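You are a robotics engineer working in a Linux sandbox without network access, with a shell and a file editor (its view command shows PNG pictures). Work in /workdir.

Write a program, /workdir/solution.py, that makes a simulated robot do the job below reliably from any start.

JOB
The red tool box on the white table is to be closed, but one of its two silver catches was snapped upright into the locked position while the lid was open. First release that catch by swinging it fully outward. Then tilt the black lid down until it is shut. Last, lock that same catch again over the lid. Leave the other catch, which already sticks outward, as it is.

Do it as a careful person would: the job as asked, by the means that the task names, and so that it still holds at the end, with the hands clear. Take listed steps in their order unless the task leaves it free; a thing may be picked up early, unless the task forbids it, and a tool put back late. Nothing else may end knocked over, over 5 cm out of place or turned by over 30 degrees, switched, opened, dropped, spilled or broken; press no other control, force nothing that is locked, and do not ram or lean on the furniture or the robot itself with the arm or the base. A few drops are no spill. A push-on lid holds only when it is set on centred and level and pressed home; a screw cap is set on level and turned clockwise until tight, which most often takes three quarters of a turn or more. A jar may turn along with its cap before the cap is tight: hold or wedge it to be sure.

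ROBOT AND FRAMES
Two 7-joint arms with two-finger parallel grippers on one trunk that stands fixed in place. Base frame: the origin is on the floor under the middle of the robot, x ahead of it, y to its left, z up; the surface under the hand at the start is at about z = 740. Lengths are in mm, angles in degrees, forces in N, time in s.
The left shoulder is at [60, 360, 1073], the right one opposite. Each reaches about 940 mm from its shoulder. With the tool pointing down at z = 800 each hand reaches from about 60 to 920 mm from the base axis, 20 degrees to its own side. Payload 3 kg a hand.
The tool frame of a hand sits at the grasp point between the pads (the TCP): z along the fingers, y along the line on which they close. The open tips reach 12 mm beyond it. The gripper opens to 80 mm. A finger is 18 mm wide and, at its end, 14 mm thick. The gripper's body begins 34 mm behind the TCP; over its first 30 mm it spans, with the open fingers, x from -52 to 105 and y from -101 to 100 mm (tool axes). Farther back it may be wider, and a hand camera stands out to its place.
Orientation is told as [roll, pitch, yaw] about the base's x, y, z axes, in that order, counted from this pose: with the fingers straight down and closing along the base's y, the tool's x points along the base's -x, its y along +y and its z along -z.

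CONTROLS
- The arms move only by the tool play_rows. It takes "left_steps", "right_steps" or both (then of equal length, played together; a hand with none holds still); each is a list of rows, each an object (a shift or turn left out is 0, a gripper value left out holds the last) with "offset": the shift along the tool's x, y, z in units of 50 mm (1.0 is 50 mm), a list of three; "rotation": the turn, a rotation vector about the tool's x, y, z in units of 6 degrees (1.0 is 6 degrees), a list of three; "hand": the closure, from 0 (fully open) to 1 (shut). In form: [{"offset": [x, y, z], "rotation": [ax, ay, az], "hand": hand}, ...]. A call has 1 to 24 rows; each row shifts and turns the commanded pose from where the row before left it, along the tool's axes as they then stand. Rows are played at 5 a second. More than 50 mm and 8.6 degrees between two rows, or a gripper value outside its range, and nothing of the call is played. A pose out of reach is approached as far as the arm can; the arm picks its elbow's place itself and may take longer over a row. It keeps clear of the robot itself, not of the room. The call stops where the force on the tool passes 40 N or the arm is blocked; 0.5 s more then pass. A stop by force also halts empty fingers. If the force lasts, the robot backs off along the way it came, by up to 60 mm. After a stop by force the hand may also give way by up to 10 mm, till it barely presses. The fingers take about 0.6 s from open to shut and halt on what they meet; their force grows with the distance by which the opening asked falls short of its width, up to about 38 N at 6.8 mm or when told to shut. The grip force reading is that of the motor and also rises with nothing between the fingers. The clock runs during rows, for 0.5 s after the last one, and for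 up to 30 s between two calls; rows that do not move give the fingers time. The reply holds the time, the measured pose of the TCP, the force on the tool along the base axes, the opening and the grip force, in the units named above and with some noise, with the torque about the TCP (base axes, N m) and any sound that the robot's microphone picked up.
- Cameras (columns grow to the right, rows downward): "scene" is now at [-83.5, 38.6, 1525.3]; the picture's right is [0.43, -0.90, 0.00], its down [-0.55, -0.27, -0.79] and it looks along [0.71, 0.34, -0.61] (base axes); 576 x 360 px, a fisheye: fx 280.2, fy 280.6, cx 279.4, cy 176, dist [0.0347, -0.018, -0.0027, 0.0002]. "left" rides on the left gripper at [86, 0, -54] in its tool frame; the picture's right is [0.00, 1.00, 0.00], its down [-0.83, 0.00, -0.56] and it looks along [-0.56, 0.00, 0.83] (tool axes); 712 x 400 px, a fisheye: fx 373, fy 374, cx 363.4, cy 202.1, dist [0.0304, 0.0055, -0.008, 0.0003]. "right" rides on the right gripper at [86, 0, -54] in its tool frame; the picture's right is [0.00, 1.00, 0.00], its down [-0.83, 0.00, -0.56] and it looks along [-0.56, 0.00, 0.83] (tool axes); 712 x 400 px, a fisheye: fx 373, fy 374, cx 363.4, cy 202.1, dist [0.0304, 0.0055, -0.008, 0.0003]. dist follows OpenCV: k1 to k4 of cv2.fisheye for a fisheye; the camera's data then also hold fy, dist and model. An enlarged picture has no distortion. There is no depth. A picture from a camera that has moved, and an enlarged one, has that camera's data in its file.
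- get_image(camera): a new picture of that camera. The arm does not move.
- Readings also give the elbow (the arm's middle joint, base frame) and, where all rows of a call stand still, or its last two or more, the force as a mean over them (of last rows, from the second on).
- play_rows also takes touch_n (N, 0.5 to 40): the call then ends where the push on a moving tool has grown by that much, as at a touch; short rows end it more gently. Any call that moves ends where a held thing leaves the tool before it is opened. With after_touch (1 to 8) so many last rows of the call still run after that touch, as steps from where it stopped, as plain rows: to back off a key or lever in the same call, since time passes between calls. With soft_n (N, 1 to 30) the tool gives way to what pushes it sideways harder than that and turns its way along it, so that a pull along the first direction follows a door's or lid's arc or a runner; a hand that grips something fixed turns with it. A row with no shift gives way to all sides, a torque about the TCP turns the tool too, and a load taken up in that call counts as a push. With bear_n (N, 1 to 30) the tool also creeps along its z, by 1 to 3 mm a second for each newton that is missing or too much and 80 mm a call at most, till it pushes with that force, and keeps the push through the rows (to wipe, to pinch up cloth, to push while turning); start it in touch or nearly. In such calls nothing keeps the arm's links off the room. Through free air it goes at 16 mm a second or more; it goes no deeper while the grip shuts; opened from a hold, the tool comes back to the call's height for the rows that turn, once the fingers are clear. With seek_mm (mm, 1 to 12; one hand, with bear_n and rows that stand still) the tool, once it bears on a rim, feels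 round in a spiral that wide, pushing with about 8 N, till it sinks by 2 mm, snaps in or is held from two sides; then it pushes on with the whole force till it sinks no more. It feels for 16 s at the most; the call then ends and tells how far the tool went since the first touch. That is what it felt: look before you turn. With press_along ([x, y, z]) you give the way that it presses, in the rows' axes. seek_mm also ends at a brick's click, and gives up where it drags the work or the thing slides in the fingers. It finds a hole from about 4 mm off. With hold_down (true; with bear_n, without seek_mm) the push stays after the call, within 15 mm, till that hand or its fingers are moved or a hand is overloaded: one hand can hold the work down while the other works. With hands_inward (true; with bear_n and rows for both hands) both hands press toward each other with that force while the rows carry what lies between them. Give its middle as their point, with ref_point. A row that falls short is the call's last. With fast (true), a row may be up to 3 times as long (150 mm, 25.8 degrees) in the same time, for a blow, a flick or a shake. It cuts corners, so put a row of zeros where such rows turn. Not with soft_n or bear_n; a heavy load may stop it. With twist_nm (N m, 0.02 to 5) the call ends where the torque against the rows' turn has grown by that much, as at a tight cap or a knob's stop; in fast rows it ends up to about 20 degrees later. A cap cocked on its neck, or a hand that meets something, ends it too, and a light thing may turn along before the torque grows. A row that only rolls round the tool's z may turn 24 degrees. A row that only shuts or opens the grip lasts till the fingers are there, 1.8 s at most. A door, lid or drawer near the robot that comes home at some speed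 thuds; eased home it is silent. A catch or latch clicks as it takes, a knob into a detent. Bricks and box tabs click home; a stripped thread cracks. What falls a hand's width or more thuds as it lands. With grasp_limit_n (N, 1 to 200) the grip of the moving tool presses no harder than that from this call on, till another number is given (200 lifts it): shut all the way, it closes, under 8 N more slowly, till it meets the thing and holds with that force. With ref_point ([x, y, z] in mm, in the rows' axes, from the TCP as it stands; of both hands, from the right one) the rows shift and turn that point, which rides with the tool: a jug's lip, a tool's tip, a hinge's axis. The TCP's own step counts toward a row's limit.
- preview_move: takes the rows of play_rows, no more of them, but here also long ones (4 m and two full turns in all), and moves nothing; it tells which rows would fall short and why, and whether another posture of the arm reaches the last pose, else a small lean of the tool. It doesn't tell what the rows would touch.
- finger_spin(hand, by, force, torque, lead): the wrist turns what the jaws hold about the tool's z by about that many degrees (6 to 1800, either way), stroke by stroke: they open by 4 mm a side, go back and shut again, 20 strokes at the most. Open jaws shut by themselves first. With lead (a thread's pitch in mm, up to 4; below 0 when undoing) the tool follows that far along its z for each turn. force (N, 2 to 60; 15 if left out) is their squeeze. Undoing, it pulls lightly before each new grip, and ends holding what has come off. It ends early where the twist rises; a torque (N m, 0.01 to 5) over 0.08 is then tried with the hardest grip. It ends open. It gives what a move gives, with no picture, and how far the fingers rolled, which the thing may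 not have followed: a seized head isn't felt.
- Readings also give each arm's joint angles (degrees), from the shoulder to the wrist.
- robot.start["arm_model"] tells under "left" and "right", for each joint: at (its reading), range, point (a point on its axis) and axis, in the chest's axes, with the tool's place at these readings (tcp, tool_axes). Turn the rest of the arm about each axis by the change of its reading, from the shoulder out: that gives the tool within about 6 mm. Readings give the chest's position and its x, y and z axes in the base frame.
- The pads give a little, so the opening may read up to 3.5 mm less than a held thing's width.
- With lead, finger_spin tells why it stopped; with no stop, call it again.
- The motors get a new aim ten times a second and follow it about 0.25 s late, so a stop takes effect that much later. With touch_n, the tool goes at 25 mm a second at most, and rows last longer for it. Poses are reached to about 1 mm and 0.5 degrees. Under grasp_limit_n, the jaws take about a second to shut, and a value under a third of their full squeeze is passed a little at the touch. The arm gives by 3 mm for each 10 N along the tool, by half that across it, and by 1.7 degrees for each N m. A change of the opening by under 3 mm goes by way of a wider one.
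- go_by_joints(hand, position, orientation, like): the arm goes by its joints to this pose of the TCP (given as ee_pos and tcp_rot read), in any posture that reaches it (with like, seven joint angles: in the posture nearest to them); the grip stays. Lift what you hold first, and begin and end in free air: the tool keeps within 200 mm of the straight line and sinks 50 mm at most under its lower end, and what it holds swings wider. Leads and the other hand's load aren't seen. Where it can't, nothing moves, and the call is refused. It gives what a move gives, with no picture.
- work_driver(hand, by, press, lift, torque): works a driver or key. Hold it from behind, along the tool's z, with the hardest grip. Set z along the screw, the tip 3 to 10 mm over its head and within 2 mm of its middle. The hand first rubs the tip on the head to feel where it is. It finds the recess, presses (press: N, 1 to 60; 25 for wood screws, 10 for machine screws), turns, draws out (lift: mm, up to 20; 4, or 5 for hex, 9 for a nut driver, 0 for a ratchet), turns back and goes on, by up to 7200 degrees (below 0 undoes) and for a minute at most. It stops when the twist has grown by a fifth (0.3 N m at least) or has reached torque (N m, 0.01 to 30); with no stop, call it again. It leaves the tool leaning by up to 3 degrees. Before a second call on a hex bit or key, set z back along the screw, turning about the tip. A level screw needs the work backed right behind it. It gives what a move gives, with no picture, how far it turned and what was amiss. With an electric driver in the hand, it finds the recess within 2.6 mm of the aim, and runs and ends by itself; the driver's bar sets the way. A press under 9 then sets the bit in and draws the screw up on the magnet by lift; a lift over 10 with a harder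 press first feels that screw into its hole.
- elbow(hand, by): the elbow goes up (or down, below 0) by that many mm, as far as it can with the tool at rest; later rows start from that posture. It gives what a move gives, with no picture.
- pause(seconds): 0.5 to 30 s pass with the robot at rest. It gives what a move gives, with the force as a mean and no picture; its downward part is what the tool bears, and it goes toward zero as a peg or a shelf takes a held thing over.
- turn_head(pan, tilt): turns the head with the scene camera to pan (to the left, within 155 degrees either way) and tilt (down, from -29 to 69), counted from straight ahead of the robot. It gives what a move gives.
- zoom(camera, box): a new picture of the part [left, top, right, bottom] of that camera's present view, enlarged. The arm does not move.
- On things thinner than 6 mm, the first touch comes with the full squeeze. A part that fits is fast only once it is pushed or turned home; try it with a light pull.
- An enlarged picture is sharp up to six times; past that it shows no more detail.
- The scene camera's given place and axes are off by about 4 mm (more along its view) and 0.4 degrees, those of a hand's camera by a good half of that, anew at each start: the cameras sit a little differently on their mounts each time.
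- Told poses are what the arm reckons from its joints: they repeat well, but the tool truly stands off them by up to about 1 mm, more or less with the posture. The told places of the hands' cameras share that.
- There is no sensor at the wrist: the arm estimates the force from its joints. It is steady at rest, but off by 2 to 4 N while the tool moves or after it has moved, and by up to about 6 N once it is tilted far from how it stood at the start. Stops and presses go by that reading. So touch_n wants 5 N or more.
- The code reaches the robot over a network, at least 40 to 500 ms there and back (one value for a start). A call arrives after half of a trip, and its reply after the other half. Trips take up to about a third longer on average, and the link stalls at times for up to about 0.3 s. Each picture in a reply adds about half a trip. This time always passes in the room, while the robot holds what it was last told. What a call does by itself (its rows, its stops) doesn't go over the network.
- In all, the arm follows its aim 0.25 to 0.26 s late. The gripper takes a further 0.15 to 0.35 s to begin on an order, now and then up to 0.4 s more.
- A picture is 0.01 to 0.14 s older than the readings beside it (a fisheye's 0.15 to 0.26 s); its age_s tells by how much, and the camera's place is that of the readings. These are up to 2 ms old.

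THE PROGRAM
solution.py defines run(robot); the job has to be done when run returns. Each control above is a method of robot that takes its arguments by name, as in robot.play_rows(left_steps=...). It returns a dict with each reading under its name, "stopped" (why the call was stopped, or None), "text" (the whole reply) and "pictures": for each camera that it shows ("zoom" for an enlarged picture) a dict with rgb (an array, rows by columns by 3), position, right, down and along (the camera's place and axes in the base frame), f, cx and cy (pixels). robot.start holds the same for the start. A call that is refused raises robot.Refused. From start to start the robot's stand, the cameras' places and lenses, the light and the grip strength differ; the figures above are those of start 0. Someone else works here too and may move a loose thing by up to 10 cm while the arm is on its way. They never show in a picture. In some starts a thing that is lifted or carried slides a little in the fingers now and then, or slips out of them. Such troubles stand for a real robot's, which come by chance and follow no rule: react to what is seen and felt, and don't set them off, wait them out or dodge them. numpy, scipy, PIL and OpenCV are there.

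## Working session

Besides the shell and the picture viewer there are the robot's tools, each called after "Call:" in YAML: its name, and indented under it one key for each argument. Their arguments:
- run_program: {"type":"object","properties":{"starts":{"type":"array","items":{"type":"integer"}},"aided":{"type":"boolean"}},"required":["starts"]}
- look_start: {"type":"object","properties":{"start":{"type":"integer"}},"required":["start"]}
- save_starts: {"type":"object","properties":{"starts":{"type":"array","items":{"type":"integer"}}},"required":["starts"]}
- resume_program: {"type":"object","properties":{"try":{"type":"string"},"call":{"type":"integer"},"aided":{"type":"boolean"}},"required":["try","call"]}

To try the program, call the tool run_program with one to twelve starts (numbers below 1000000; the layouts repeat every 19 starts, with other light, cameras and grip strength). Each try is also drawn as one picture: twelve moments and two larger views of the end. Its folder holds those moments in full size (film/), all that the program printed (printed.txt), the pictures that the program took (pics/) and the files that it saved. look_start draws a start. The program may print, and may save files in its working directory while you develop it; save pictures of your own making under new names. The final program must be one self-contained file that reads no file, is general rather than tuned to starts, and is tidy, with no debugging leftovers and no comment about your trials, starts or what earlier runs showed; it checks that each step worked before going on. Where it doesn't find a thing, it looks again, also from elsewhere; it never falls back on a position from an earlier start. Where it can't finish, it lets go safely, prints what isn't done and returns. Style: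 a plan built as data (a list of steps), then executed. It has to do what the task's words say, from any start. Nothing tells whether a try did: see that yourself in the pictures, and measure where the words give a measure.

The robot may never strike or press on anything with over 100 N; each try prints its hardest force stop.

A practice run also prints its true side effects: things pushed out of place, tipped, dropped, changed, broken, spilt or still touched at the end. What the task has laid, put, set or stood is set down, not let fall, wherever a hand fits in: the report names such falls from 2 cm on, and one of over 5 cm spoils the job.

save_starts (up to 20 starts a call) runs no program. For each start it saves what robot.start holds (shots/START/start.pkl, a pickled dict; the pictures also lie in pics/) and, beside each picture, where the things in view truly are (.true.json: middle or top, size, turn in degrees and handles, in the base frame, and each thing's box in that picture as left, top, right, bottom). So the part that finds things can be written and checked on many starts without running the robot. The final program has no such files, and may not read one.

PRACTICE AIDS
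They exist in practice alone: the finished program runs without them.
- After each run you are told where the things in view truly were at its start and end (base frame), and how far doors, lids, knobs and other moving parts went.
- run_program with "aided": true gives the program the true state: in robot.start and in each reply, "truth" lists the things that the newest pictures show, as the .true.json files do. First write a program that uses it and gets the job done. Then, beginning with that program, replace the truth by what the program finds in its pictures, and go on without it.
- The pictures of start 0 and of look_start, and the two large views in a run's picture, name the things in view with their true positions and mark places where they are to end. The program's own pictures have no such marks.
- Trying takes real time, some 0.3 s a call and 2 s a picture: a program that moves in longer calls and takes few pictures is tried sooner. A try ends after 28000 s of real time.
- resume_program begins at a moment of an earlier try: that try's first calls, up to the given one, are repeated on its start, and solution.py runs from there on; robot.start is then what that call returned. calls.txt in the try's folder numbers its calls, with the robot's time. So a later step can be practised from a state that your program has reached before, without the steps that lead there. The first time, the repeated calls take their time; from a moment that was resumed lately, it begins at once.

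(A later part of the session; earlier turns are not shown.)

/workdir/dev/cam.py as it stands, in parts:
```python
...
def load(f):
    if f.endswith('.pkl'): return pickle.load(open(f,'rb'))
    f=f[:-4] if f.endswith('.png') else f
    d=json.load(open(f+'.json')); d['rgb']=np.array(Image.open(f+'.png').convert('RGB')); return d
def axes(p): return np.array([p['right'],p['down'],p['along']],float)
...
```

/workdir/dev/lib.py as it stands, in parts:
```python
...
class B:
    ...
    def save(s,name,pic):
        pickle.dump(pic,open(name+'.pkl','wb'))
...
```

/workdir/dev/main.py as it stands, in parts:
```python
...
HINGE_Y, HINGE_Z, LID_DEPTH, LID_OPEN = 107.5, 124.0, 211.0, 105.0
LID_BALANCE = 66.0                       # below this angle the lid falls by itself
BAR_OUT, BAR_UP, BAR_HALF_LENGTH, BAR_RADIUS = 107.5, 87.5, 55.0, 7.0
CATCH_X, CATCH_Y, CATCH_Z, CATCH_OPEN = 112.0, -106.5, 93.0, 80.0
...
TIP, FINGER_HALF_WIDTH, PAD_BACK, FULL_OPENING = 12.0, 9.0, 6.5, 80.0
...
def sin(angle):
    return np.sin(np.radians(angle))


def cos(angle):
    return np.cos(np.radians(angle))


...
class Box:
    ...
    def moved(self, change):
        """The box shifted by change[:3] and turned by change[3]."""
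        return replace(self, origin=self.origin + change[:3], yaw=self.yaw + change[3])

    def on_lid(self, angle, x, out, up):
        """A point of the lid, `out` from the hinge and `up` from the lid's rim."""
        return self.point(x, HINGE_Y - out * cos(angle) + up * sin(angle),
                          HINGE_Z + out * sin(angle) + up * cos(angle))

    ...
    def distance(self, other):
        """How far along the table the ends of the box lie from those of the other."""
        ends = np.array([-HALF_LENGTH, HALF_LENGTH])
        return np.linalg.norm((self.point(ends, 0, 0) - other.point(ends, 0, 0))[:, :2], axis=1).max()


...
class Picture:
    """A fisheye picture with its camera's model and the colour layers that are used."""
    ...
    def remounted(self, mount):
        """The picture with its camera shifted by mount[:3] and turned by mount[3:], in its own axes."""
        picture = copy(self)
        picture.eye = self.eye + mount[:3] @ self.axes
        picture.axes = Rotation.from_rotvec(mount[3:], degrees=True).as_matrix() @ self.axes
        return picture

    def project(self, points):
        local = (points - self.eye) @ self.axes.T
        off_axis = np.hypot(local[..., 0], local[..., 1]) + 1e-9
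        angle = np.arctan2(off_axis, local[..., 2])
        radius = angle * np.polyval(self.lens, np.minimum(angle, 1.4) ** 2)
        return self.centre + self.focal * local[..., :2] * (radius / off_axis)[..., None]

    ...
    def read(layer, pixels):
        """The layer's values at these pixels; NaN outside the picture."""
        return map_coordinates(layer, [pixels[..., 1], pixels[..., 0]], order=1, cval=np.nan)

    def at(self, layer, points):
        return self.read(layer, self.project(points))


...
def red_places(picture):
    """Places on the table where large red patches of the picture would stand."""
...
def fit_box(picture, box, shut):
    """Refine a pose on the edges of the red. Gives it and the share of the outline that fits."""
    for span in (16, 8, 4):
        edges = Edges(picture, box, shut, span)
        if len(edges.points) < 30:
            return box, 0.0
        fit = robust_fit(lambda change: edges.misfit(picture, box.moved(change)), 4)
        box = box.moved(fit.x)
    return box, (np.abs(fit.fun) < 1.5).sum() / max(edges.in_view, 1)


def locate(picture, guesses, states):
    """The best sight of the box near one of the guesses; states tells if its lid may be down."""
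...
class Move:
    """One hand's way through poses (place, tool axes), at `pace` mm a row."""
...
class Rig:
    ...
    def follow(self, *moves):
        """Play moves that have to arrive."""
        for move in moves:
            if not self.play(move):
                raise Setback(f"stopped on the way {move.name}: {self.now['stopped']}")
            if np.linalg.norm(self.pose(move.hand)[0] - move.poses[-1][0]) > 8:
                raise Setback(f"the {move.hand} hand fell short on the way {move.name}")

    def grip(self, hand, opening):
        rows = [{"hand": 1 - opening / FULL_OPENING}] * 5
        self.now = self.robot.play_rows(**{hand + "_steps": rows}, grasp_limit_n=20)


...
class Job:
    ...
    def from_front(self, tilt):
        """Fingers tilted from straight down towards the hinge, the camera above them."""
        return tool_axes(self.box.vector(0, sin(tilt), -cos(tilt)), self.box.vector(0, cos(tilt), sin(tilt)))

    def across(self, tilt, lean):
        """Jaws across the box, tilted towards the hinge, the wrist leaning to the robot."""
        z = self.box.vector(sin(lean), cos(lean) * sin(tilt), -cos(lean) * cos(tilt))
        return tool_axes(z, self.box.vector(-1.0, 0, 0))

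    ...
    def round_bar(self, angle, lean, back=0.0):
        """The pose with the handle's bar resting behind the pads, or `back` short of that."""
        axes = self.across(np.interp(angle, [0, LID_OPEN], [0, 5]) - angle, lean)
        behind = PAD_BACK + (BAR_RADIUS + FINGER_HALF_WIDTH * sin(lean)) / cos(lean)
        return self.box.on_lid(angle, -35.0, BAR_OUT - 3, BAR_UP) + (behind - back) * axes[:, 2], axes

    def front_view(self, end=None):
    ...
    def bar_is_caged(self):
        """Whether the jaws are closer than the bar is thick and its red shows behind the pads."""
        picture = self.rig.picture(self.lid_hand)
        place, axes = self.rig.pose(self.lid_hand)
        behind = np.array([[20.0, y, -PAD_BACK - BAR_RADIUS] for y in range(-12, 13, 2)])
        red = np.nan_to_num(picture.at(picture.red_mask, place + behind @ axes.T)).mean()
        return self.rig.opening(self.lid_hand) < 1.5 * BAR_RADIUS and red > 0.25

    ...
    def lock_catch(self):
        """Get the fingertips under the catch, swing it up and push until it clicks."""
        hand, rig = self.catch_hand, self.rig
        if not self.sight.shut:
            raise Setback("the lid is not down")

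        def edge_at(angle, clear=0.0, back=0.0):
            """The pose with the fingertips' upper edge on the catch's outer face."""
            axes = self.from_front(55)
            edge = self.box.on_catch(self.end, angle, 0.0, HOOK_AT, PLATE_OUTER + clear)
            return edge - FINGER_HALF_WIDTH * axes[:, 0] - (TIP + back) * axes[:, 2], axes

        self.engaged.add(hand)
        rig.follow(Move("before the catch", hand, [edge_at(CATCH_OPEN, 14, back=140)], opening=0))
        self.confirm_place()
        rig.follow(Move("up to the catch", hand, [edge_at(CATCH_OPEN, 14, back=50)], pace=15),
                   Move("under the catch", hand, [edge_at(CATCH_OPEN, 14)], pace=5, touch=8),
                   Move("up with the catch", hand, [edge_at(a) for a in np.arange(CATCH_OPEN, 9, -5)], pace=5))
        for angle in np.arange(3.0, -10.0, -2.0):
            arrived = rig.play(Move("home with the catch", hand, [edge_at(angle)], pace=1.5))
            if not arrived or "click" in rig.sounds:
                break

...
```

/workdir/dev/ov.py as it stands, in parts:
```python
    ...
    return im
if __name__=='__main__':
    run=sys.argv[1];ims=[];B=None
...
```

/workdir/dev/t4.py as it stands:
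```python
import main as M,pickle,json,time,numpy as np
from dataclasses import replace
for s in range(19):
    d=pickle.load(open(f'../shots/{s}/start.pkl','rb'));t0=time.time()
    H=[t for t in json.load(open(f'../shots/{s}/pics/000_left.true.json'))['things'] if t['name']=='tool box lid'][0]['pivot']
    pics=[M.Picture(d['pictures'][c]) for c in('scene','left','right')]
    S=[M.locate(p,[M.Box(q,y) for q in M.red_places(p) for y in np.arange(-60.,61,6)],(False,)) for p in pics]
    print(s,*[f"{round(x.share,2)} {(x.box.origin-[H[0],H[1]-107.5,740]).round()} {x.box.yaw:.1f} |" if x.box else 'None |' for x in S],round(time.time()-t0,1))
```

Call:
run_program:
  starts: [101,102,103,104,105,106,107,108]

```text
start 101: the program ran to its end; ended at 126 s after 67 calls; force stops 0; side effects: none; picture: runs/010_start101/film.png
truly, at the start (base frame, mm): left tool box catch middle [588.0, -168.0, 865.0], turned to 0.0 degrees (shut 0.0, open 80.0); tool box lid middle [700.0, 125.0, 959.0], turned to 105.0 degrees (shut 0.0, open 105.0)
truly, at the end (base frame, mm): left tool box catch middle [588.0, -169.0, 865.0], turned to 0.1 degrees (shut 0.0, open 80.0); tool box lid middle [700.0, -54.0, 907.0], turned to -0.0 degrees (shut 0.0, open 105.0); elbow minus button middle [745.0, -343.0, 768.0], slid to -0.0 (shut 0.0, open 2.0); shoulder minus button middle [747.0, -375.0, 768.0], slid to -0.0 (shut 0.0, open 2.0); down button middle [743.0, -311.0, 768.0], slid to -0.0 (shut 0.0, open 2.0); save button middle [714.0, -276.0, 768.0], slid to -0.0 (shut 0.0, open 2.0); button pad middle [695.0, -326.0, 753.0], turned 93.0 degrees; go button middle [741.0, -275.0, 768.0], slid to -0.0 (shut 0.0, open 2.0); home button middle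 [777.0, -357.0, 768.0], slid to -0.0 (shut 0.0, open 2.0); game clock rocker middle [455.0, -437.0, 800.0], turned to -5.0 degrees (shut -5.0, open 5.0); right tool box catch middle [812.0, -191.0, 829.0], turned to 80.0 degrees (shut 0.0, open 80.0); game clock middle [484.0, -441.0, 766.0], turned 82.0 degrees; piece tray middle [770.0, -535.0, 751.0], turned 86.0 degrees; tool box middle [700.0, -53.0, 801.0], turned 0.0 degrees
truly, parts that move: left tool box catch turns from 0 (shut) to 80 (open) degrees: 0 at the start, 0 to 80 on the way, 0.1 at the end; tool box lid turns from 0 (shut) to 105 (open) degrees: 105 at the start, -0 to 105 on the way, -0 at the end; game clock rocker turns from -5 (shut) to 5 (open) degrees: -5 at the start, -5 to -5 on the way, -5 at the end; game clock power switch slides from 0 (shut) to 12 (open) mm: 12 at the start, 12 to 12 on the way, 12 at the end; game clock time button slides from 0 (shut) to 2 (open) mm: -0 at the start, -0 to -0 on the way, -0 at the end; game clock reset button slides from 0 (shut) to 2 (open) mm: -0 at the start, -0 to -0 on the way, -0 at the end; save button slides from 0 (shut) to 2 (open) mm: -0 at the start, -0 to -0 on the way, -0 at the end; up button slides from 0 (shut) to 2 (open) mm: -0 at the start, -0 to -0 on the way, -0 at the end
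Done: find the tool box
Done: calibrate the hand's camera on it
Done: pick out the upright catch
Done: swing that catch fully outward
Done: tilt the lid down until it is shut
Done: lock that catch over the lid
Done: take the hands clear

start 102: the program ran to its end; ended at 128 s after 67 calls; force stops 0; side effects: none; picture: runs/010_start102/film.png
truly, at the start (base frame, mm): left tool box catch middle [638.0, -168.0, 865.0], turned to 0.0 degrees (shut 0.0, open 80.0); tool box lid middle [750.0, 125.0, 959.0], turned to 105.0 degrees (shut 0.0, open 105.0)
truly, at the end (base frame, mm): left tool box catch middle [639.0, -171.0, 865.0], turned to 0.1 degrees (shut 0.0, open 80.0); tool box lid middle [751.0, -56.0, 907.0], turned to -0.0 degrees (shut 0.0, open 105.0); elbow minus button middle [795.0, -343.0, 768.0], slid to -0.0 (shut 0.0, open 2.0); shoulder minus button middle [797.0, -375.0, 768.0], slid to -0.0 (shut 0.0, open 2.0); down button middle [793.0, -311.0, 768.0], slid to -0.0 (shut 0.0, open 2.0); save button middle [764.0, -276.0, 768.0], slid to -0.0 (shut 0.0, open 2.0); button pad middle [745.0, -326.0, 753.0], turned 93.0 degrees; go button middle [791.0, -275.0, 768.0], slid to -0.0 (shut 0.0, open 2.0); home button middle [827.0, -357.0, 768.0], slid to -0.0 (shut 0.0, open 2.0); game clock rocker middle [505.0, -437.0, 800.0], turned to -5.0 degrees (shut -5.0, open 5.0); right tool box catch middle [863.0, -193.0, 829.0], turned to 80.0 degrees (shut 0.0, open 80.0); game clock middle [534.0, -441.0, 766.0], turned 82.0 degrees; piece tray middle [820.0, -535.0, 751.0], turned 86.0 degrees; tool box middle [751.0, -55.0, 801.0], turned 0.0 degrees
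truly, parts that move: left tool box catch turns from 0 (shut) to 80 (open) degrees: 0 at the start, 0 to 80 on the way, 0.1 at the end; tool box lid turns from 0 (shut) to 105 (open) degrees: 105 at the start, -0 to 105 on the way, -0 at the end; game clock rocker turns from -5 (shut) to 5 (open) degrees: -5 at the start, -5 to -5 on the way, -5 at the end; game clock power switch slides from 0 (shut) to 12 (open) mm: 12 at the start, 12 to 12 on the way, 12 at the end; game clock time button slides from 0 (shut) to 2 (open) mm: -0 at the start, -0 to -0 on the way, -0 at the end; save button slides from 0 (shut) to 2 (open) mm: -0 at the start, -0 to -0 on the way, -0 at the end; button pad power switch slides from 0 (shut) to 12 (open) mm: 12 at the start, 12 to 12 on the way, 12 at the end; right tool box catch turns from 0 (shut) to 80 (open) degrees: 80 at the start, 80 to 80 on the way, 80 at the end
Done: find the tool box
Done: calibrate the hand's camera on it
Done: pick out the upright catch
Done: swing that catch fully outward
Done: tilt the lid down until it is shut
Done: lock that catch over the lid
Done: take the hands clear

start 103: the program ran to its end; ended at 121 s after 67 calls; force stops 0; side effects: none; picture: runs/010_start103/film.png
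truly, at the start (base frame, mm): left tool box catch middle [688.0, -68.0, 865.0], turned to 0.0 degrees (shut 0.0, open 80.0); tool box lid middle [800.0, 225.0, 959.0], turned to 105.0 degrees (shut 0.0, open 105.0)
truly, at the end (base frame, mm): left tool box catch middle [688.0, -69.0, 865.0], turned to 0.1 degrees (shut 0.0, open 80.0); tool box lid middle [800.0, 46.0, 907.0], turned to -0.0 degrees (shut 0.0, open 105.0); elbow minus button middle [845.0, -243.0, 768.0], slid to -0.0 (shut 0.0, open 2.0); down button middle [843.0, -211.0, 768.0], slid to -0.0 (shut 0.0, open 2.0); save button middle [814.0, -176.0, 768.0], slid to -0.0 (shut 0.0, open 2.0); button pad middle [795.0, -226.0, 753.0], turned 93.0 degrees; go button middle [841.0, -175.0, 768.0], slid to -0.0 (shut 0.0, open 2.0); home button middle [877.0, -257.0, 768.0], slid to -0.0 (shut 0.0, open 2.0); game clock rocker middle [555.0, -337.0, 800.0], turned to -5.0 degrees (shut -5.0, open 5.0); right tool box catch middle [912.0, -92.0, 829.0], turned to 80.0 degrees (shut 0.0, open 80.0); game clock middle [584.0, -341.0, 766.0], turned 82.0 degrees; piece tray middle [870.0, -435.0, 751.0], turned 86.0 degrees; tool box middle [800.0, 46.0, 801.0], turned 0.0 degrees
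truly, parts that move: left tool box catch turns from 0 (shut) to 80 (open) degrees: 0 at the start, 0 to 80 on the way, 0.1 at the end; tool box lid turns from 0 (shut) to 105 (open) degrees: 105 at the start, -0 to 105 on the way, -0 at the end; game clock rocker turns from -5 (shut) to 5 (open) degrees: -5 at the start, -5 to -5 on the way, -5 at the end; game clock power switch slides from 0 (shut) to 12 (open) mm: 12 at the start, 12 to 12 on the way, 12 at the end; button pad power switch slides from 0 (shut) to 12 (open) mm: 12 at the start, 12 to 12 on the way, 12 at the end; game clock time button slides from 0 (shut) to 2 (open) mm: -0 at the start, -0 to -0 on the way, -0 at the end; game clock reset button slides from 0 (shut) to 2 (open) mm: -0 at the start, -0 to -0 on the way, -0 at the end; save button slides from 0 (shut) to 2 (open) mm: -0 at the start, -0 to -0 on the way, -0 at the end
Done: find the tool box
Done: calibrate the hand's camera on it
Done: pick out the upright catch
Done: swing that catch fully outward
Done: tilt the lid down until it is shut
Done: lock that catch over the lid
Done: take the hands clear

start 104: the program ran to its end; ended at 121 s after 67 calls; force stops 0; side effects: none; picture: runs/010_start104/film.png
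truly, at the start (base frame, mm): left tool box catch middle [638.0, -118.0, 865.0], turned to 0.0 degrees (shut 0.0, open 80.0); tool box lid middle [750.0, 175.0, 959.0], turned to 105.0 degrees (shut 0.0, open 105.0)
truly, at the end (base frame, mm): left tool box catch middle [638.0, -120.0, 865.0], turned to 0.1 degrees (shut 0.0, open 80.0); tool box lid middle [750.0, -5.0, 907.0], turned to -0.0 degrees (shut 0.0, open 105.0); elbow minus button middle [795.0, -293.0, 768.0], slid to -0.0 (shut 0.0, open 2.0); down button middle [793.0, -261.0, 768.0], slid to -0.0 (shut 0.0, open 2.0); save button middle [764.0, -226.0, 768.0], slid to -0.0 (shut 0.0, open 2.0); button pad middle [745.0, -276.0, 753.0], turned 93.0 degrees; go button middle [791.0, -225.0, 768.0], slid to -0.0 (shut 0.0, open 2.0); home button middle [827.0, -307.0, 768.0], slid to -0.0 (shut 0.0, open 2.0); game clock rocker middle [505.0, -387.0, 800.0], turned to -5.0 degrees (shut -5.0, open 5.0); right tool box catch middle [862.0, -142.0, 829.0], turned to 80.0 degrees (shut 0.0, open 80.0); game clock middle [534.0, -391.0, 766.0], turned 82.0 degrees; piece tray middle [820.0, -485.0, 751.0], turned 86.0 degrees; tool box middle [750.0, -5.0, 801.0], turned 0.0 degrees
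truly, parts that move: left tool box catch turns from 0 (shut) to 80 (open) degrees: 0 at the start, 0 to 80 on the way, 0.1 at the end; tool box lid turns from 0 (shut) to 105 (open) degrees: 105 at the start, -0 to 105 on the way, -0 at the end; game clock rocker turns from -5 (shut) to 5 (open) degrees: -5 at the start, -5 to -5 on the way, -5 at the end; game clock time button slides from 0 (shut) to 2 (open) mm: -0 at the start, -0 to -0 on the way, -0 at the end; save button slides from 0 (shut) to 2 (open) mm: -0 at the start, -0 to -0 on the way, -0 at the end; game clock reset button slides from 0 (shut) to 2 (open) mm: -0 at the start, -0 to -0 on the way, -0 at the end; up button slides from 0 (shut) to 2 (open) mm: -0 at the start, -0 to -0 on the way, -0 at the end; game clock power switch slides from 0 (shut) to 12 (open) mm: 12 at the start, 12 to 12 on the way, 12 at the end
Done: find the tool box
Done: calibrate the hand's camera on it
Done: pick out the upright catch
Done: swing that catch fully outward
Done: tilt the lid down until it is shut
Done: lock that catch over the lid
Done: take the hands clear

start 105: the program ran to its end; ended at 113 s after 67 calls; force stops 0; side effects: none; picture: runs/010_start105/film.png
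truly, at the start (base frame, mm): left tool box catch middle [588.0, -168.0, 865.0], turned to 0.0 degrees (shut 0.0, open 80.0); tool box lid middle [700.0, 125.0, 959.0], turned to 105.0 degrees (shut 0.0, open 105.0)
truly, at the end (base frame, mm): left tool box catch middle [589.0, -169.0, 865.0], turned to 0.1 degrees (shut 0.0, open 80.0); tool box lid middle [700.0, -54.0, 907.0], turned to -0.0 degrees (shut 0.0, open 105.0); elbow minus button middle [745.0, -343.0, 768.0], slid to -0.0 (shut 0.0, open 2.0); down button middle [743.0, -311.0, 768.0], slid to -0.0 (shut 0.0, open 2.0); save button middle [714.0, -276.0, 768.0], slid to -0.0 (shut 0.0, open 2.0); button pad middle [695.0, -326.0, 753.0], turned 93.0 degrees; go button middle [741.0, -275.0, 768.0], slid to -0.0 (shut 0.0, open 2.0); home button middle [777.0, -357.0, 768.0], slid to -0.0 (shut 0.0, open 2.0); game clock rocker middle [455.0, -437.0, 800.0], turned to -5.0 degrees (shut -5.0, open 5.0); right tool box catch middle [813.0, -192.0, 829.0], turned to 80.0 degrees (shut 0.0, open 80.0); game clock middle [484.0, -441.0, 766.0], turned 82.0 degrees; piece tray middle [770.0, -535.0, 751.0], turned 86.0 degrees; tool box middle [700.0, -54.0, 801.0], turned 0.0 degrees
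truly, parts that move: left tool box catch turns from 0 (shut) to 80 (open) degrees: 0 at the start, 0 to 80 on the way, 0.1 at the end; tool box lid turns from 0 (shut) to 105 (open) degrees: 105 at the start, -0 to 105 on the way, -0 at the end; game clock rocker turns from -5 (shut) to 5 (open) degrees: -5 at the start, -5 to -5 on the way, -5 at the end; game clock power switch slides from 0 (shut) to 12 (open) mm: 12 at the start, 12 to 12 on the way, 12 at the end; button pad power switch slides from 0 (shut) to 12 (open) mm: 12 at the start, 12 to 12 on the way, 12 at the end; game clock time button slides from 0 (shut) to 2 (open) mm: -0 at the start, -0 to -0 on the way, -0 at the end; game clock reset button slides from 0 (shut) to 2 (open) mm: -0 at the start, -0 to -0 on the way, -0 at the end; save button slides from 0 (shut) to 2 (open) mm: -0 at the start, -0 to -0 on the way, -0 at the end
Done: find the tool box
Done: calibrate the hand's camera on it
Done: pick out the upright catch
Done: swing that catch fully outward
Done: tilt the lid down until it is shut
Done: lock that catch over the lid
Done: take the hands clear

start 106: the program ran to its end; ended at 112 s after 67 calls; force stops 0; side effects: none; picture: runs/010_start106/film.png
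truly, at the start (base frame, mm): left tool box catch middle [638.0, -168.0, 865.0], turned to 0.0 degrees (shut 0.0, open 80.0); tool box lid middle [750.0, 125.0, 959.0], turned to 105.0 degrees (shut 0.0, open 105.0)
truly, at the end (base frame, mm): left tool box catch middle [638.0, -169.0, 865.0], turned to 0.1 degrees (shut 0.0, open 80.0); tool box lid middle [750.0, -54.0, 907.0], turned to -0.0 degrees (shut 0.0, open 105.0); elbow minus button middle [795.0, -343.0, 768.0], slid to -0.0 (shut 0.0, open 2.0); down button middle [793.0, -311.0, 768.0], slid to -0.0 (shut 0.0, open 2.0); save button middle [764.0, -276.0, 768.0], slid to -0.0 (shut 0.0, open 2.0); button pad middle [745.0, -326.0, 753.0], turned 93.0 degrees; go button middle [791.0, -275.0, 768.0], slid to -0.0 (shut 0.0, open 2.0); home button middle [827.0, -357.0, 768.0], slid to -0.0 (shut 0.0, open 2.0); game clock rocker middle [505.0, -437.0, 800.0], turned to -5.0 degrees (shut -5.0, open 5.0); right tool box catch middle [862.0, -192.0, 829.0], turned to 80.0 degrees (shut 0.0, open 80.0); game clock middle [534.0, -441.0, 766.0], turned 82.0 degrees; piece tray middle [820.0, -535.0, 751.0], turned 86.0 degrees; tool box middle [750.0, -54.0, 801.0], turned 0.0 degrees
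truly, parts that move: left tool box catch turns from 0 (shut) to 80 (open) degrees: 0 at the start, 0 to 80 on the way, 0.1 at the end; tool box lid turns from 0 (shut) to 105 (open) degrees: 105 at the start, -0 to 105 on the way, -0 at the end; game clock rocker turns from -5 (shut) to 5 (open) degrees: -5 at the start, -5 to -5 on the way, -5 at the end; game clock power switch slides from 0 (shut) to 12 (open) mm: 12 at the start, 12 to 12 on the way, 12 at the end; button pad power switch slides from 0 (shut) to 12 (open) mm: 12 at the start, 12 to 12 on the way, 12 at the end; game clock time button slides from 0 (shut) to 2 (open) mm: -0 at the start, -0 to -0 on the way, -0 at the end; save button slides from 0 (shut) to 2 (open) mm: -0 at the start, -0 to -0 on the way, -0 at the end; game clock reset button slides from 0 (shut) to 2 (open) mm: -0 at the start, -0 to -0 on the way, -0 at the end
Done: find the tool box
Done: calibrate the hand's camera on it
Done: pick out the upright catch
Done: swing that catch fully outward
Done: tilt the lid down until it is shut
Done: lock that catch over the lid
Done: take the hands clear

start 107: the program ran to its end; ended at 121 s after 67 calls; force stops 0; side effects: none; picture: runs/010_start107/film.png
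truly, at the start (base frame, mm): left tool box catch middle [688.0, -68.0, 865.0], turned to 0.0 degrees (shut 0.0, open 80.0); tool box lid middle [800.0, 225.0, 959.0], turned to 105.0 degrees (shut 0.0, open 105.0); game clock rocker middle [555.0, -337.0, 800.0], turned to -5.0 degrees (shut -5.0, open 5.0)
truly, at the end (base frame, mm): left tool box catch middle [688.0, -69.0, 865.0], turned to 0.1 degrees (shut 0.0, open 80.0); tool box lid middle [800.0, 46.0, 907.0], turned to -0.0 degrees (shut 0.0, open 105.0); up button middle [816.0, -212.0, 768.0], slid to -0.0 (shut 0.0, open 2.0); elbow minus button middle [845.0, -243.0, 768.0], slid to -0.0 (shut 0.0, open 2.0); down button middle [843.0, -211.0, 768.0], slid to -0.0 (shut 0.0, open 2.0); save button middle [814.0, -176.0, 768.0], slid to -0.0 (shut 0.0, open 2.0); button pad middle [795.0, -226.0, 753.0], turned 93.0 degrees; go button middle [841.0, -175.0, 768.0], slid to -0.0 (shut 0.0, open 2.0); home button middle [877.0, -257.0, 768.0], slid to -0.0 (shut 0.0, open 2.0); game clock rocker middle [555.0, -337.0, 800.0], turned to -5.0 degrees (shut -5.0, open 5.0); right tool box catch middle [912.0, -92.0, 829.0], turned to 80.0 degrees (shut 0.0, open 80.0); game clock middle [584.0, -341.0, 766.0], turned 82.0 degrees; piece tray middle [870.0, -435.0, 751.0], turned 86.0 degrees; tool box middle [800.0, 46.0, 801.0], turned 0.0 degrees
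truly, parts that move: left tool box catch turns from 0 (shut) to 80 (open) degrees: 0 at the start, 0 to 80 on the way, 0.1 at the end; tool box lid turns from 0 (shut) to 105 (open) degrees: 105 at the start, -0 to 105 on the way, -0 at the end; game clock rocker turns from -5 (shut) to 5 (open) degrees: -5 at the start, -5 to -5 on the way, -5 at the end; game clock power switch slides from 0 (shut) to 12 (open) mm: 12 at the start, 12 to 12 on the way, 12 at the end; game clock time button slides from 0 (shut) to 2 (open) mm: -0 at the start, -0 to -0 on the way, -0 at the end; save button slides from 0 (shut) to 2 (open) mm: -0 at the start, -0 to -0 on the way, -0 at the end; game clock reset button slides from 0 (shut) to 2 (open) mm: -0 at the start, -0 to -0 on the way, -0 at the end; up button slides from 0 (shut) to 2 (open) mm: -0 at the start, -0 to -0 on the way, -0 at the end
Done: find the tool box
Done: calibrate the hand's camera on it
Done: pick out the upright catch
Done: swing that catch fully outward
Done: tilt the lid down until it is shut
Done: lock that catch over the lid
Done: take the hands clear

start 108: the program ran to its end; ended at 167 s after 92 calls; force stops 0; side effects: none; picture: runs/010_start108/film.png
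truly, at the start (base frame, mm): left tool box catch middle [638.0, -118.0, 865.0], turned to 0.0 degrees (shut 0.0, open 80.0); tool box lid middle [750.0, 175.0, 959.0], turned to 105.0 degrees (shut 0.0, open 105.0)
truly, at the end (base frame, mm): left tool box catch middle [639.0, -120.0, 865.0], turned to 0.1 degrees (shut 0.0, open 80.0); tool box lid middle [750.0, -5.0, 907.0], turned to -0.0 degrees (shut 0.0, open 105.0); elbow minus button middle [795.0, -293.0, 768.0], slid to -0.0 (shut 0.0, open 2.0); down button middle [793.0, -261.0, 768.0], slid to -0.0 (shut 0.0, open 2.0); save button middle [764.0, -226.0, 768.0], slid to -0.0 (shut 0.0, open 2.0); button pad middle [745.0, -276.0, 753.0], turned 93.0 degrees; go button middle [791.0, -225.0, 768.0], slid to -0.0 (shut 0.0, open 2.0); home button middle [827.0, -307.0, 768.0], slid to -0.0 (shut 0.0, open 2.0); game clock rocker middle [505.0, -387.0, 800.0], turned to -5.0 degrees (shut -5.0, open 5.0); right tool box catch middle [863.0, -142.0, 829.0], turned to 80.0 degrees (shut 0.0, open 80.0); game clock middle [534.0, -391.0, 766.0], turned 82.0 degrees; piece tray middle [820.0, -485.0, 751.0], turned 86.0 degrees; tool box middle [750.0, -5.0, 801.0], turned 0.0 degrees
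truly, parts that move: left tool box catch turns from 0 (shut) to 80 (open) degrees: 0 at the start, 0 to 80 on the way, 0.1 at the end; tool box lid turns from 0 (shut) to 105 (open) degrees: 105 at the start, -0 to 105 on the way, -0 at the end; game clock rocker turns from -5 (shut) to 5 (open) degrees: -5 at the start, -5 to -5 on the way, -5 at the end; game clock power switch slides from 0 (shut) to 12 (open) mm: 12 at the start, 12 to 12 on the way, 12 at the end; button pad power switch slides from 0 (shut) to 12 (open) mm: 12 at the start, 12 to 12 on the way, 12 at the end; game clock time button slides from 0 (shut) to 2 (open) mm: -0 at the start, -0 to -0 on the way, -0 at the end; save button slides from 0 (shut) to 2 (open) mm: -0 at the start, -0 to -0 on the way, -0 at the end; game clock reset button slides from 0 (shut) to 2 (open) mm: -0 at the start, -0 to -0 on the way, -0 at the end
Done: find the tool box
Done: calibrate the hand's camera on it
Done: pick out the upright catch
Done: swing that catch fully outward
tilt the lid down until it is shut: the handle's bar is not behind the pads
Done: tilt the lid down until it is shut
lock that catch over the lid: the box is no longer where it was seen
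Done: lock that catch over the lid
Done: take the hands clear
```

```bash
cd /workdir; grep -v -E "picture" runs/010_start108/log.txt | sed -n '8,200p' | cut -c1-120 | sed "s/ \['-', '-', '-'\].*//" | grep -v -E "(open.* 0\.4[0-9]$|shut.* 0\.5[0-9]$)" | sed -n '1,75p' | tr -s ' '; cd dev; cat > t10.py <<'EOF'
import main as M,pickle,numpy as np,glob,sys
from scipy.spatial.transform import Rotation
from PIL import Image
ims=[]
for run in sorted(glob.glob(sys.argv[1])):
    D=[pickle.load(open(f,'rb')) for f in sorted(glob.glob(run+'/v*.pkl'))]
    for c,d,tr,rd in [x for x in D if x[0]=='left' and x[3]['left_grip_width']<30]:
        p=M.Picture(d);place=np.array(rd['left_ee_pos']);axes=Rotation.from_euler('xyz',rd['left_tcp_rot'],degrees=True).as_matrix()@M.FINGERS_DOWN
        between = place + np.array([[20, y, -13.5] for y in range(-12, 13, 2)]) @ axes.T
        print(run[-3:],rd['left_grip_width'],rd['left_gripper_force'],np.nanmean(p.at(p.red_mask,between)).round(2),p.at(p.redness,between)[:13].round(2))
        im=d['rgb'].copy()
        for u in p.project(between).round().astype(int): im[u[1]-1:u[1]+2,u[0]-1:u[0]+2]=(0,255,0)
        ims.append(im[150:,230:500])
ims+= [np.zeros_like(ims[0])]*(-len(ims)%5)
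Image.fromarray(np.vstack([np.hstack(ims[i:i+5]) for i in range(0,len(ims),5)])).save('v.png')
EOF
python t10.py '../runs/010_*'
```

```text
 fit [ 698. -101. 1222.] open [749.8 -2.2 742.3] 0.19 0.98
 fit [ 698. -101. 1222.] shut [863.8 2.6 505.9] 2.43 0.0
 19.4 to look at the box [701.4, -310.9, 959.6] F [-0.5, 0.7, 1.6] w 0.0 
 fit [ 701. -356. 1052.] open [749.9 -2.9 741.2] 0.23 1.0
 fit [ 701. -356. 1052.] shut [749.8 -2.9 741.1] 0.21 0.6
 mount [-0.13 0.56 1.48 -0.15 0.05 -0.1 ] 0.23
 fit [ 701. -355. 1051.] open [749.3 -1.6 740.7] 0.09 1.0
 fit [ 701. -355. 1051.] shut [749.3 -1.5 740.4] 0.09 0.6
 catch -1 1.5
 catch 1 80.5
 fit [ 701. -355. 1051.] open [749.3 -1.5 740.7] 0.09 1.0
 fit [ 701. -355. 1051.] shut [749.3 -1.5 740.4] 0.1 0.6
 catch -1 1.5
 29.1 close to the catch [588.8, -82.3, 946.0] F [-0.1, 0.0, 0.3] w 0.0 
 fit [ 503. -83. 1001.] open [ 7.496e+02 -3.000e-01 7.412e+02] -0.03 0.95
 32.6 over the catch [637.3, -82.6, 925.5] F [-1.1, 1.2, 1.3] w 0.0 
 35.0 behind the catch [637.1, -81.8, 886.7] F [0.2, 0.5, 1.8] w 0.0 
 39.7 out with the catch [636.4, -150.5, 869.7] F [0.7, 0.0, 1.5] w 0.0 
 42.6 down to the catch's st [637.8, -151.5, 854.3] F [0.5, -0.4, 3.0] w 0.0 STOP stopped in row 10 (right hand): the fo
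 44.2 away from the box [637.1, -151.5, 923.3] F [-0.8, -1.1, -0.1] w 0.0 
 48.3 to look at the box [700.4, -309.7, 959.6] F [-0.7, 0.3, -0.6] w 0.0 
 fit [ 700. -354. 1050.] open [749.2 -1.5 740.6] 0.13 1.0
 fit [ 700. -354. 1050.] shut [749.2 -1.4 740.1] 0.11 0.6
 catch -1 80.5
 fit [ 700. -354. 1050.] open [749.2 -1.5 740.6] 0.13 1.0
 fit [ 700. -354. 1050.] shut [749.2 -1.4 740. ] 0.11 0.6
 lid None
 56.5 behind the lid [713.6, 337.1, 922.3] F [4.9, 3.6, 4.3] w 35.9 
 fit [ 700. -354. 1050.] open [749.2 -1.5 740.6] 0.14 1.0
 lid 106.0
 62.3 up to the handle [713.8, 249.5, 937.2] F [3.0, 0.4, 0.7] w 35.9 
 fit [ 700. -354. 1050.] open [749.2 -1.6 740.6] 0.13 1.0
 67.2 past the bar [713.7, 208.3, 944.3] F [3.0, 2.5, 0.7] w 35.9 
 69.6 against the lid [713.7, 195.1, 956.9] F [2.9, 1.7, -0.7] w 35.6 
 73.5 grip 6.0 [713.8, 195.3, 956.9] F [2.7, 3.9, 3.9] w 11.9 0.2 
 77.4 grip 36.0 [713.9, 195.1, 956.5] F [3.4, 1.1, 1.9] w 36.2 0.0 
 85.0 away from the box [534.1, 363.7, 1207.0] F [3.1, -0.1, -1.0] w 36.2 
 fit [ 700. -354. 1050.] open [749.3 -2. 740.6] 0.21 1.0
 fit [ 700. -354. 1050.] shut [749.4 -1.8 740. ] 0.19 0.6
 lid None
 91.0 behind the lid [712.2, 337.1, 921.2] F [2.2, 0.8, 1.8] w 36.2 
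 fit [ 700. -354. 1050.] open [749.3 -2. 740.5] 0.22 1.0
 lid 106.0
 97.0 up to the handle [713.4, 248.2, 938.2] F [3.4, 0.1, 2.1] w 36.2 
 fit [ 700. -354. 1050.] open [749.2 -2. 740.6] 0.21 1.0
101.9 past the bar [713.7, 207.4, 944.1] F [3.9, 1.2, 0.9] w 36.2 
104.3 against the lid [713.4, 194.3, 956.3] F [3.1, 4.2, 1.2] w 36.2 
108.0 grip 6.0 [713.8, 194.6, 957.2] F [3.3, 4.4, 4.9] w 7.8 0.4 
119.6 down with the lid [713.5, 11.1, 949.6] F [2.6, 2.5, -3.0] w 7.8 
124.2 home with the lid [713.9, 0.5, 939.1] F [0.8, 2.6, 3.3] w 7.8 
127.3 onto the lid [714.1, 0.9, 932.1] F [1.8, 2.6, 4.6] w 7.8 STOP stopped in row 11 (left hand): the force o
129.5 grip 36.0 [714.1, 0.8, 932.2] F [1.6, 2.2, 4.0] w 35.6 0.1 
134.5 away from the box [533.8, 102.1, 1205.6] F [2.2, 1.0, 1.6] w 35.6 
 fit [ 700. -354. 1050.] shut [749.5 -2.8 739.7] 0.28 0.84
 lid 1.25
 fit [ 700. -354. 1050.] shut [749.4 -2.8 739.8] 0.25 0.84
 lid 1.25
 catch -1 80.0
140.2 before the catch [638.5, -291.7, 895.4] F [-0.4, 0.0, 2.8] w 0.0 
 fit [ 637. -287. 996.] shut [746.6 1.8 738. ] -2.37 0.48
143.7 away from the box [638.8, -348.8, 934.5] F [-0.3, 0.0, 1.2] w 0.0 
145.3 to look at the box [701.0, -311.8, 957.3] F [-1.4, -0.5, 1.6] w 0.0 
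 fit [ 700. -356. 1047.] shut [749.1 -2.7 740. ] 0.3 0.84
 lid 1.0
 catch -1 80.0
149.1 before the catch [638.3, -290.8, 895.6] F [0.3, -0.5, 1.8] w 0.0 
 fit [ 638. -286. 996.] shut [748. -1.5 736.4] 0.15 0.68
153.2 up to the catch [637.9, -217.0, 842.5] F [-0.5, -0.5, 1.5] w 0.0 
156.0 under the catch [637.9, -176.7, 815.3] F [-1.4, -1.2, 1.1] w 0.0 
160.3 up with the catch [637.6, -145.5, 877.2] F [-0.2, -1.8, 1.9] w 0.0 
162.1 home with the catch [637.7, -139.7, 879.1] F [0.9, -0.4, 0.8] w 0.0 heard: click
163.8 away from the box [637.3, -197.0, 920.3] F [0.1, 0.6, 2.2] w 0.0 
165.6 to look at the box [700.4, -310.9, 957.3] F [0.1, 2.2, 1.9] w 0.0 
 fit [ 700. -356. 1047.] shut [749.4 -2.8 740. ] 0.24 0.84
 lid 0.75
101 5.8 0.1 0.61 [0.07 0.16 0.15 0.13 0.14 0.53 0.43 0.55 0.59 0.58 0.54 0.55 0.55]
102 7.4 0.4 0.56 [0.07 0.19 0.2  0.41 0.38 0.45 0.57 0.57 0.54 0.51 0.52 0.37 0.02]
103 5.3 0.1 0.51 [ 0.03  0.13  0.2   0.37  0.4   0.48  0.53  0.55  0.55  0.5   0.51  0.14
 -0.  ]
104 5.8 0.6 0.36 [0.03 0.02 0.05 0.04 0.06 0.07 0.04 0.43 0.32 0.46 0.55 0.56 0.5 ]
105 5.1 0.0 0.53 [0.22 0.2  0.16 0.28 0.26 0.49 0.57 0.62 0.62 0.59 0.58 0.52 0.14]
106 6.0 0.9 0.59 [0.12 0.12 0.23 0.29 0.28 0.54 0.4  0.54 0.59 0.61 0.56 0.5  0.53]
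107 5.7 1.0 0.54 [0.07 0.1  0.14 0.21 0.21 0.24 0.54 0.42 0.54 0.59 0.59 0.56 0.51]
108 11.1 0.0 0.53 [0.15 0.22 0.28 0.27 0.27 0.2  0.49 0.52 0.59 0.62 0.62 0.58 0.6 ]
108 7.8 0.7 0.53 [0.16 0.13 0.31 0.3  0.27 0.36 0.53 0.53 0.59 0.63 0.63 0.59 0.62]
```

View /workdir/dev/v.png

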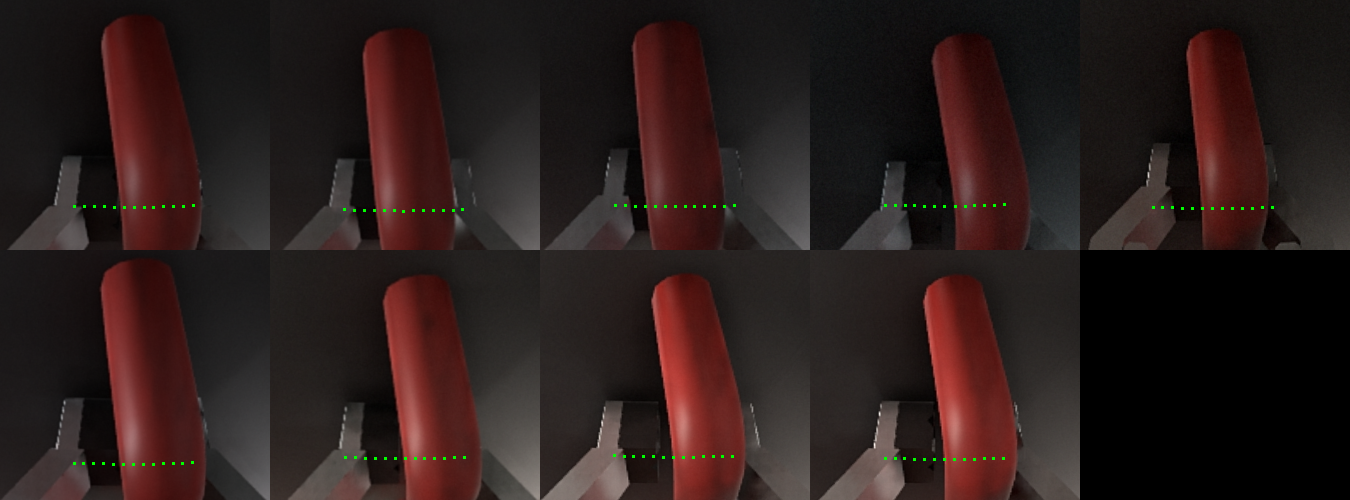

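```bash
cd /workdir/dev; cat > t11.py <<'EOF'
import main as M,pickle,numpy as np,glob,re,sys
rng=np.random.default_rng(0)
src=open('main.py').read()
data=[]
for run in sorted(glob.glob(sys.argv[1])):
    m=np.array(re.search(r'mount \[(.*?)\]',open(run+'/log.txt').read()).group(1).split(),float)
    B=None
    for f in sorted(glob.glob(run+'/v*.pkl'))[6:]:
        c,d,tr,rd=pickle.load(open(f,'rb'))
        if c!='right':continue
        p=M.Picture(d).remounted(m)
        if p.eye[2]>1030:
            s=M.locate(p,[M.Box(q,0.) for q in M.red_places(p)]+[M.Box(np.array([p.eye[0]+50,p.eye[1]+354,740]),0.)],(False,True));B=s
        else: data.append((run[-3:],p,B))
for spans in('(16, 8, 4)','(24, 14, 8, 4)'):
    ns={'__name__':'main'};exec(src.replace(re.search(r'for span in (\(.*?\))',src).group(1),spans),ns)
    res={False:[],True:[]}
    for r,p,B in data:
        for k in range(6):
            g=B.box.moved([*rng.normal(0,1,3),rng.normal(0,.3)]) if k<3 else B.box.moved([*rng.uniform(-70,70,2),0,rng.uniform(-15,15)])
            s=ns['locate'](p,[g.moved([0,0,0,t]) for t in np.arange(-30.,31,6)],(B.shut,))
            res[B.shut].append((s.share,B.box.distance(s.box) if s.box else 999))
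    for k,v in res.items():
        v=np.array(v);print(spans,k,len(v),'bad',((v[:,0]<.55)|(v[:,1]>7)).sum(),np.percentile(v[:,0],[0,10,50]).round(2),np.percentile(v[:,1],[50,90,100]).round(1))
EOF
python t11.py '../runs/010_*'
```

```text
(16, 8, 4) False 48 bad 0 [0.88 0.9  0.92] [1.2 2.1 2.2]
(16, 8, 4) True 54 bad 2 [0.51 0.65 0.68] [2.2 3.1 7. ]
(24, 14, 8, 4) False 48 bad 0 [0.88 0.88 0.93] [1.3 2.1 2.2]
(24, 14, 8, 4) True 54 bad 0 [0.65 0.65 0.68] [2.1 3.3 3.9]
```

```bash
cd /workdir/dev; python - <<'EOF'
s=open('main.py').read()
def rep(a,b):
    global s
    assert s.count(a)==1,a
    s=s.replace(a,b)
rep("for span in (16, 8, 4):","for span in (24, 14, 8, 4):")
rep("= 107.5, 87.5, 55.0, 7.0","= 106.2, 89.0, 55.0, 7.0")
rep('''        """The pose with the handle's bar resting behind the pads, or `back` short of that."""
        axes = self.across(np.interp(angle, [0, LID_OPEN], [0, 5]) - angle, lean)
        behind = PAD_BACK + (BAR_RADIUS + FINGER_HALF_WIDTH * sin(lean)) / cos(lean)
        return self.box.on_lid(angle, -35.0, BAR_OUT - 3, BAR_UP) + (behind - back) * axes[:, 2], axes
''','''        """The pose with the handle's bar just behind the pads, or `back` short of that.

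        While the lid leans on the fingertips, its bar lies a little nearer to the hinge.
        """
        share = angle / LID_OPEN
        axes = self.across(5 * share - angle, lean)
        behind = PAD_BACK + 1.5 + (BAR_RADIUS + FINGER_HALF_WIDTH * sin(lean)) / cos(lean)
        bar = self.box.on_lid(angle, -35.0, BAR_OUT - 1 - 4 * share, BAR_UP)
        return bar + (behind - back) * axes[:, 2], axes
''')
rep('''rows}, grasp_limit_n=20)''','''rows})''')
rep('''        rig.follow(Move("before the catch", hand, [edge_at(CATCH_OPEN, 14, back=140)], opening=0))
''','''        view = edge_at(CATCH_OPEN, 14, back=140)[0], self.from_front(75)
        rig.follow(Move("before the catch", hand, [view], opening=0))
''')
rep('''        behind = np.array([[20.0, y, -PAD_BACK - BAR_RADIUS] for y in range(-12, 13, 2)])''','''        behind = np.array([[20.0, y, -PAD_BACK - BAR_RADIUS] for y in range(-12, 13, 2)])''')
open('main.py','w').write(s)
EOF
python t4.py | cut -c1-120 | awk '{print}' | head -19 | cut -d'|' -f1,3 | tr -s ' ' | paste - - ; cd ..; cat dev/main.py dev/log.py > solution.py
```

```text
0 1.0 [14. 1. -1.] 0.1 | 0.86 [2. 3. 2.] -0.2 	1 1.0 [ 6. 6. -11.] 0.3 | 0.97 [ 2. -1. -1.] 0.2 
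2 1.0 [ 9. 5. -7.] 0.4 | 0.96 [-5. 3. 0.] 0.1 	3 1.0 [7. 4. 0.] -0.3 | 0.9 [-9. -1. 4.] 0.1 
4 1.0 [ 2. 0. -1.] -0.2 | 0.95 [-2. -0. 1.] -0.2 	5 1.0 [ 1. 11. 3.] 0.4 | 0.98 [-1. 4. 1.] -0.1 
6 1.0 [ 2. -0. 2.] 0.3 | 0.89 [-4. -2. -3.] -0.0 	7 1.0 [-4. 3. 10.] 0.3 | 0.78 [ 6. 0. -3.] -0.1 
8 1.0 [ 7. -2. -8.] -0.0 | 0.83 [-3. 0. 4.] -0.1 	9 1.0 [ 7. 5. -12.] -0.0 | 0.98 [ 0. 1. -1.] 0.1 
10 1.0 [-4. 8. 9.] 0.6 | 0.96 [-4. -3. -0.] -0.1 	11 1.0 [ 6. 11. -1.] 0.5 | 0.89 [-2. 3. -2.] 0.3 
12 1.0 [ 5. 9. -8.] 0.5 | 0.84 [-3. -2. 3.] -0.1 	13 1.1 [ -8. 4. -10.] 0.5 | 0.95 [-1. -1. 1.] -0.0 
14 1.0 [-0. -0. 1.] -0.3 | 0.91 [-1. -0. 2.] -0.2 	15 1.0 [4. 7. 6.] 0.4 | 0.97 [-3. -0. 7.] 0.0 
16 1.0 [ -3. -4. -10.] 0.1 | 0.97 [-1. -3. 2.] -0.4 	17 1.0 [-5. -1. 5.] 0.1 | 0.95 [-6. -3. 2.] -0.1 
18 1.0 [7. 8. 2.] 0.4 | 0.96 [ 3. -3. -7.] -0.1 	
```

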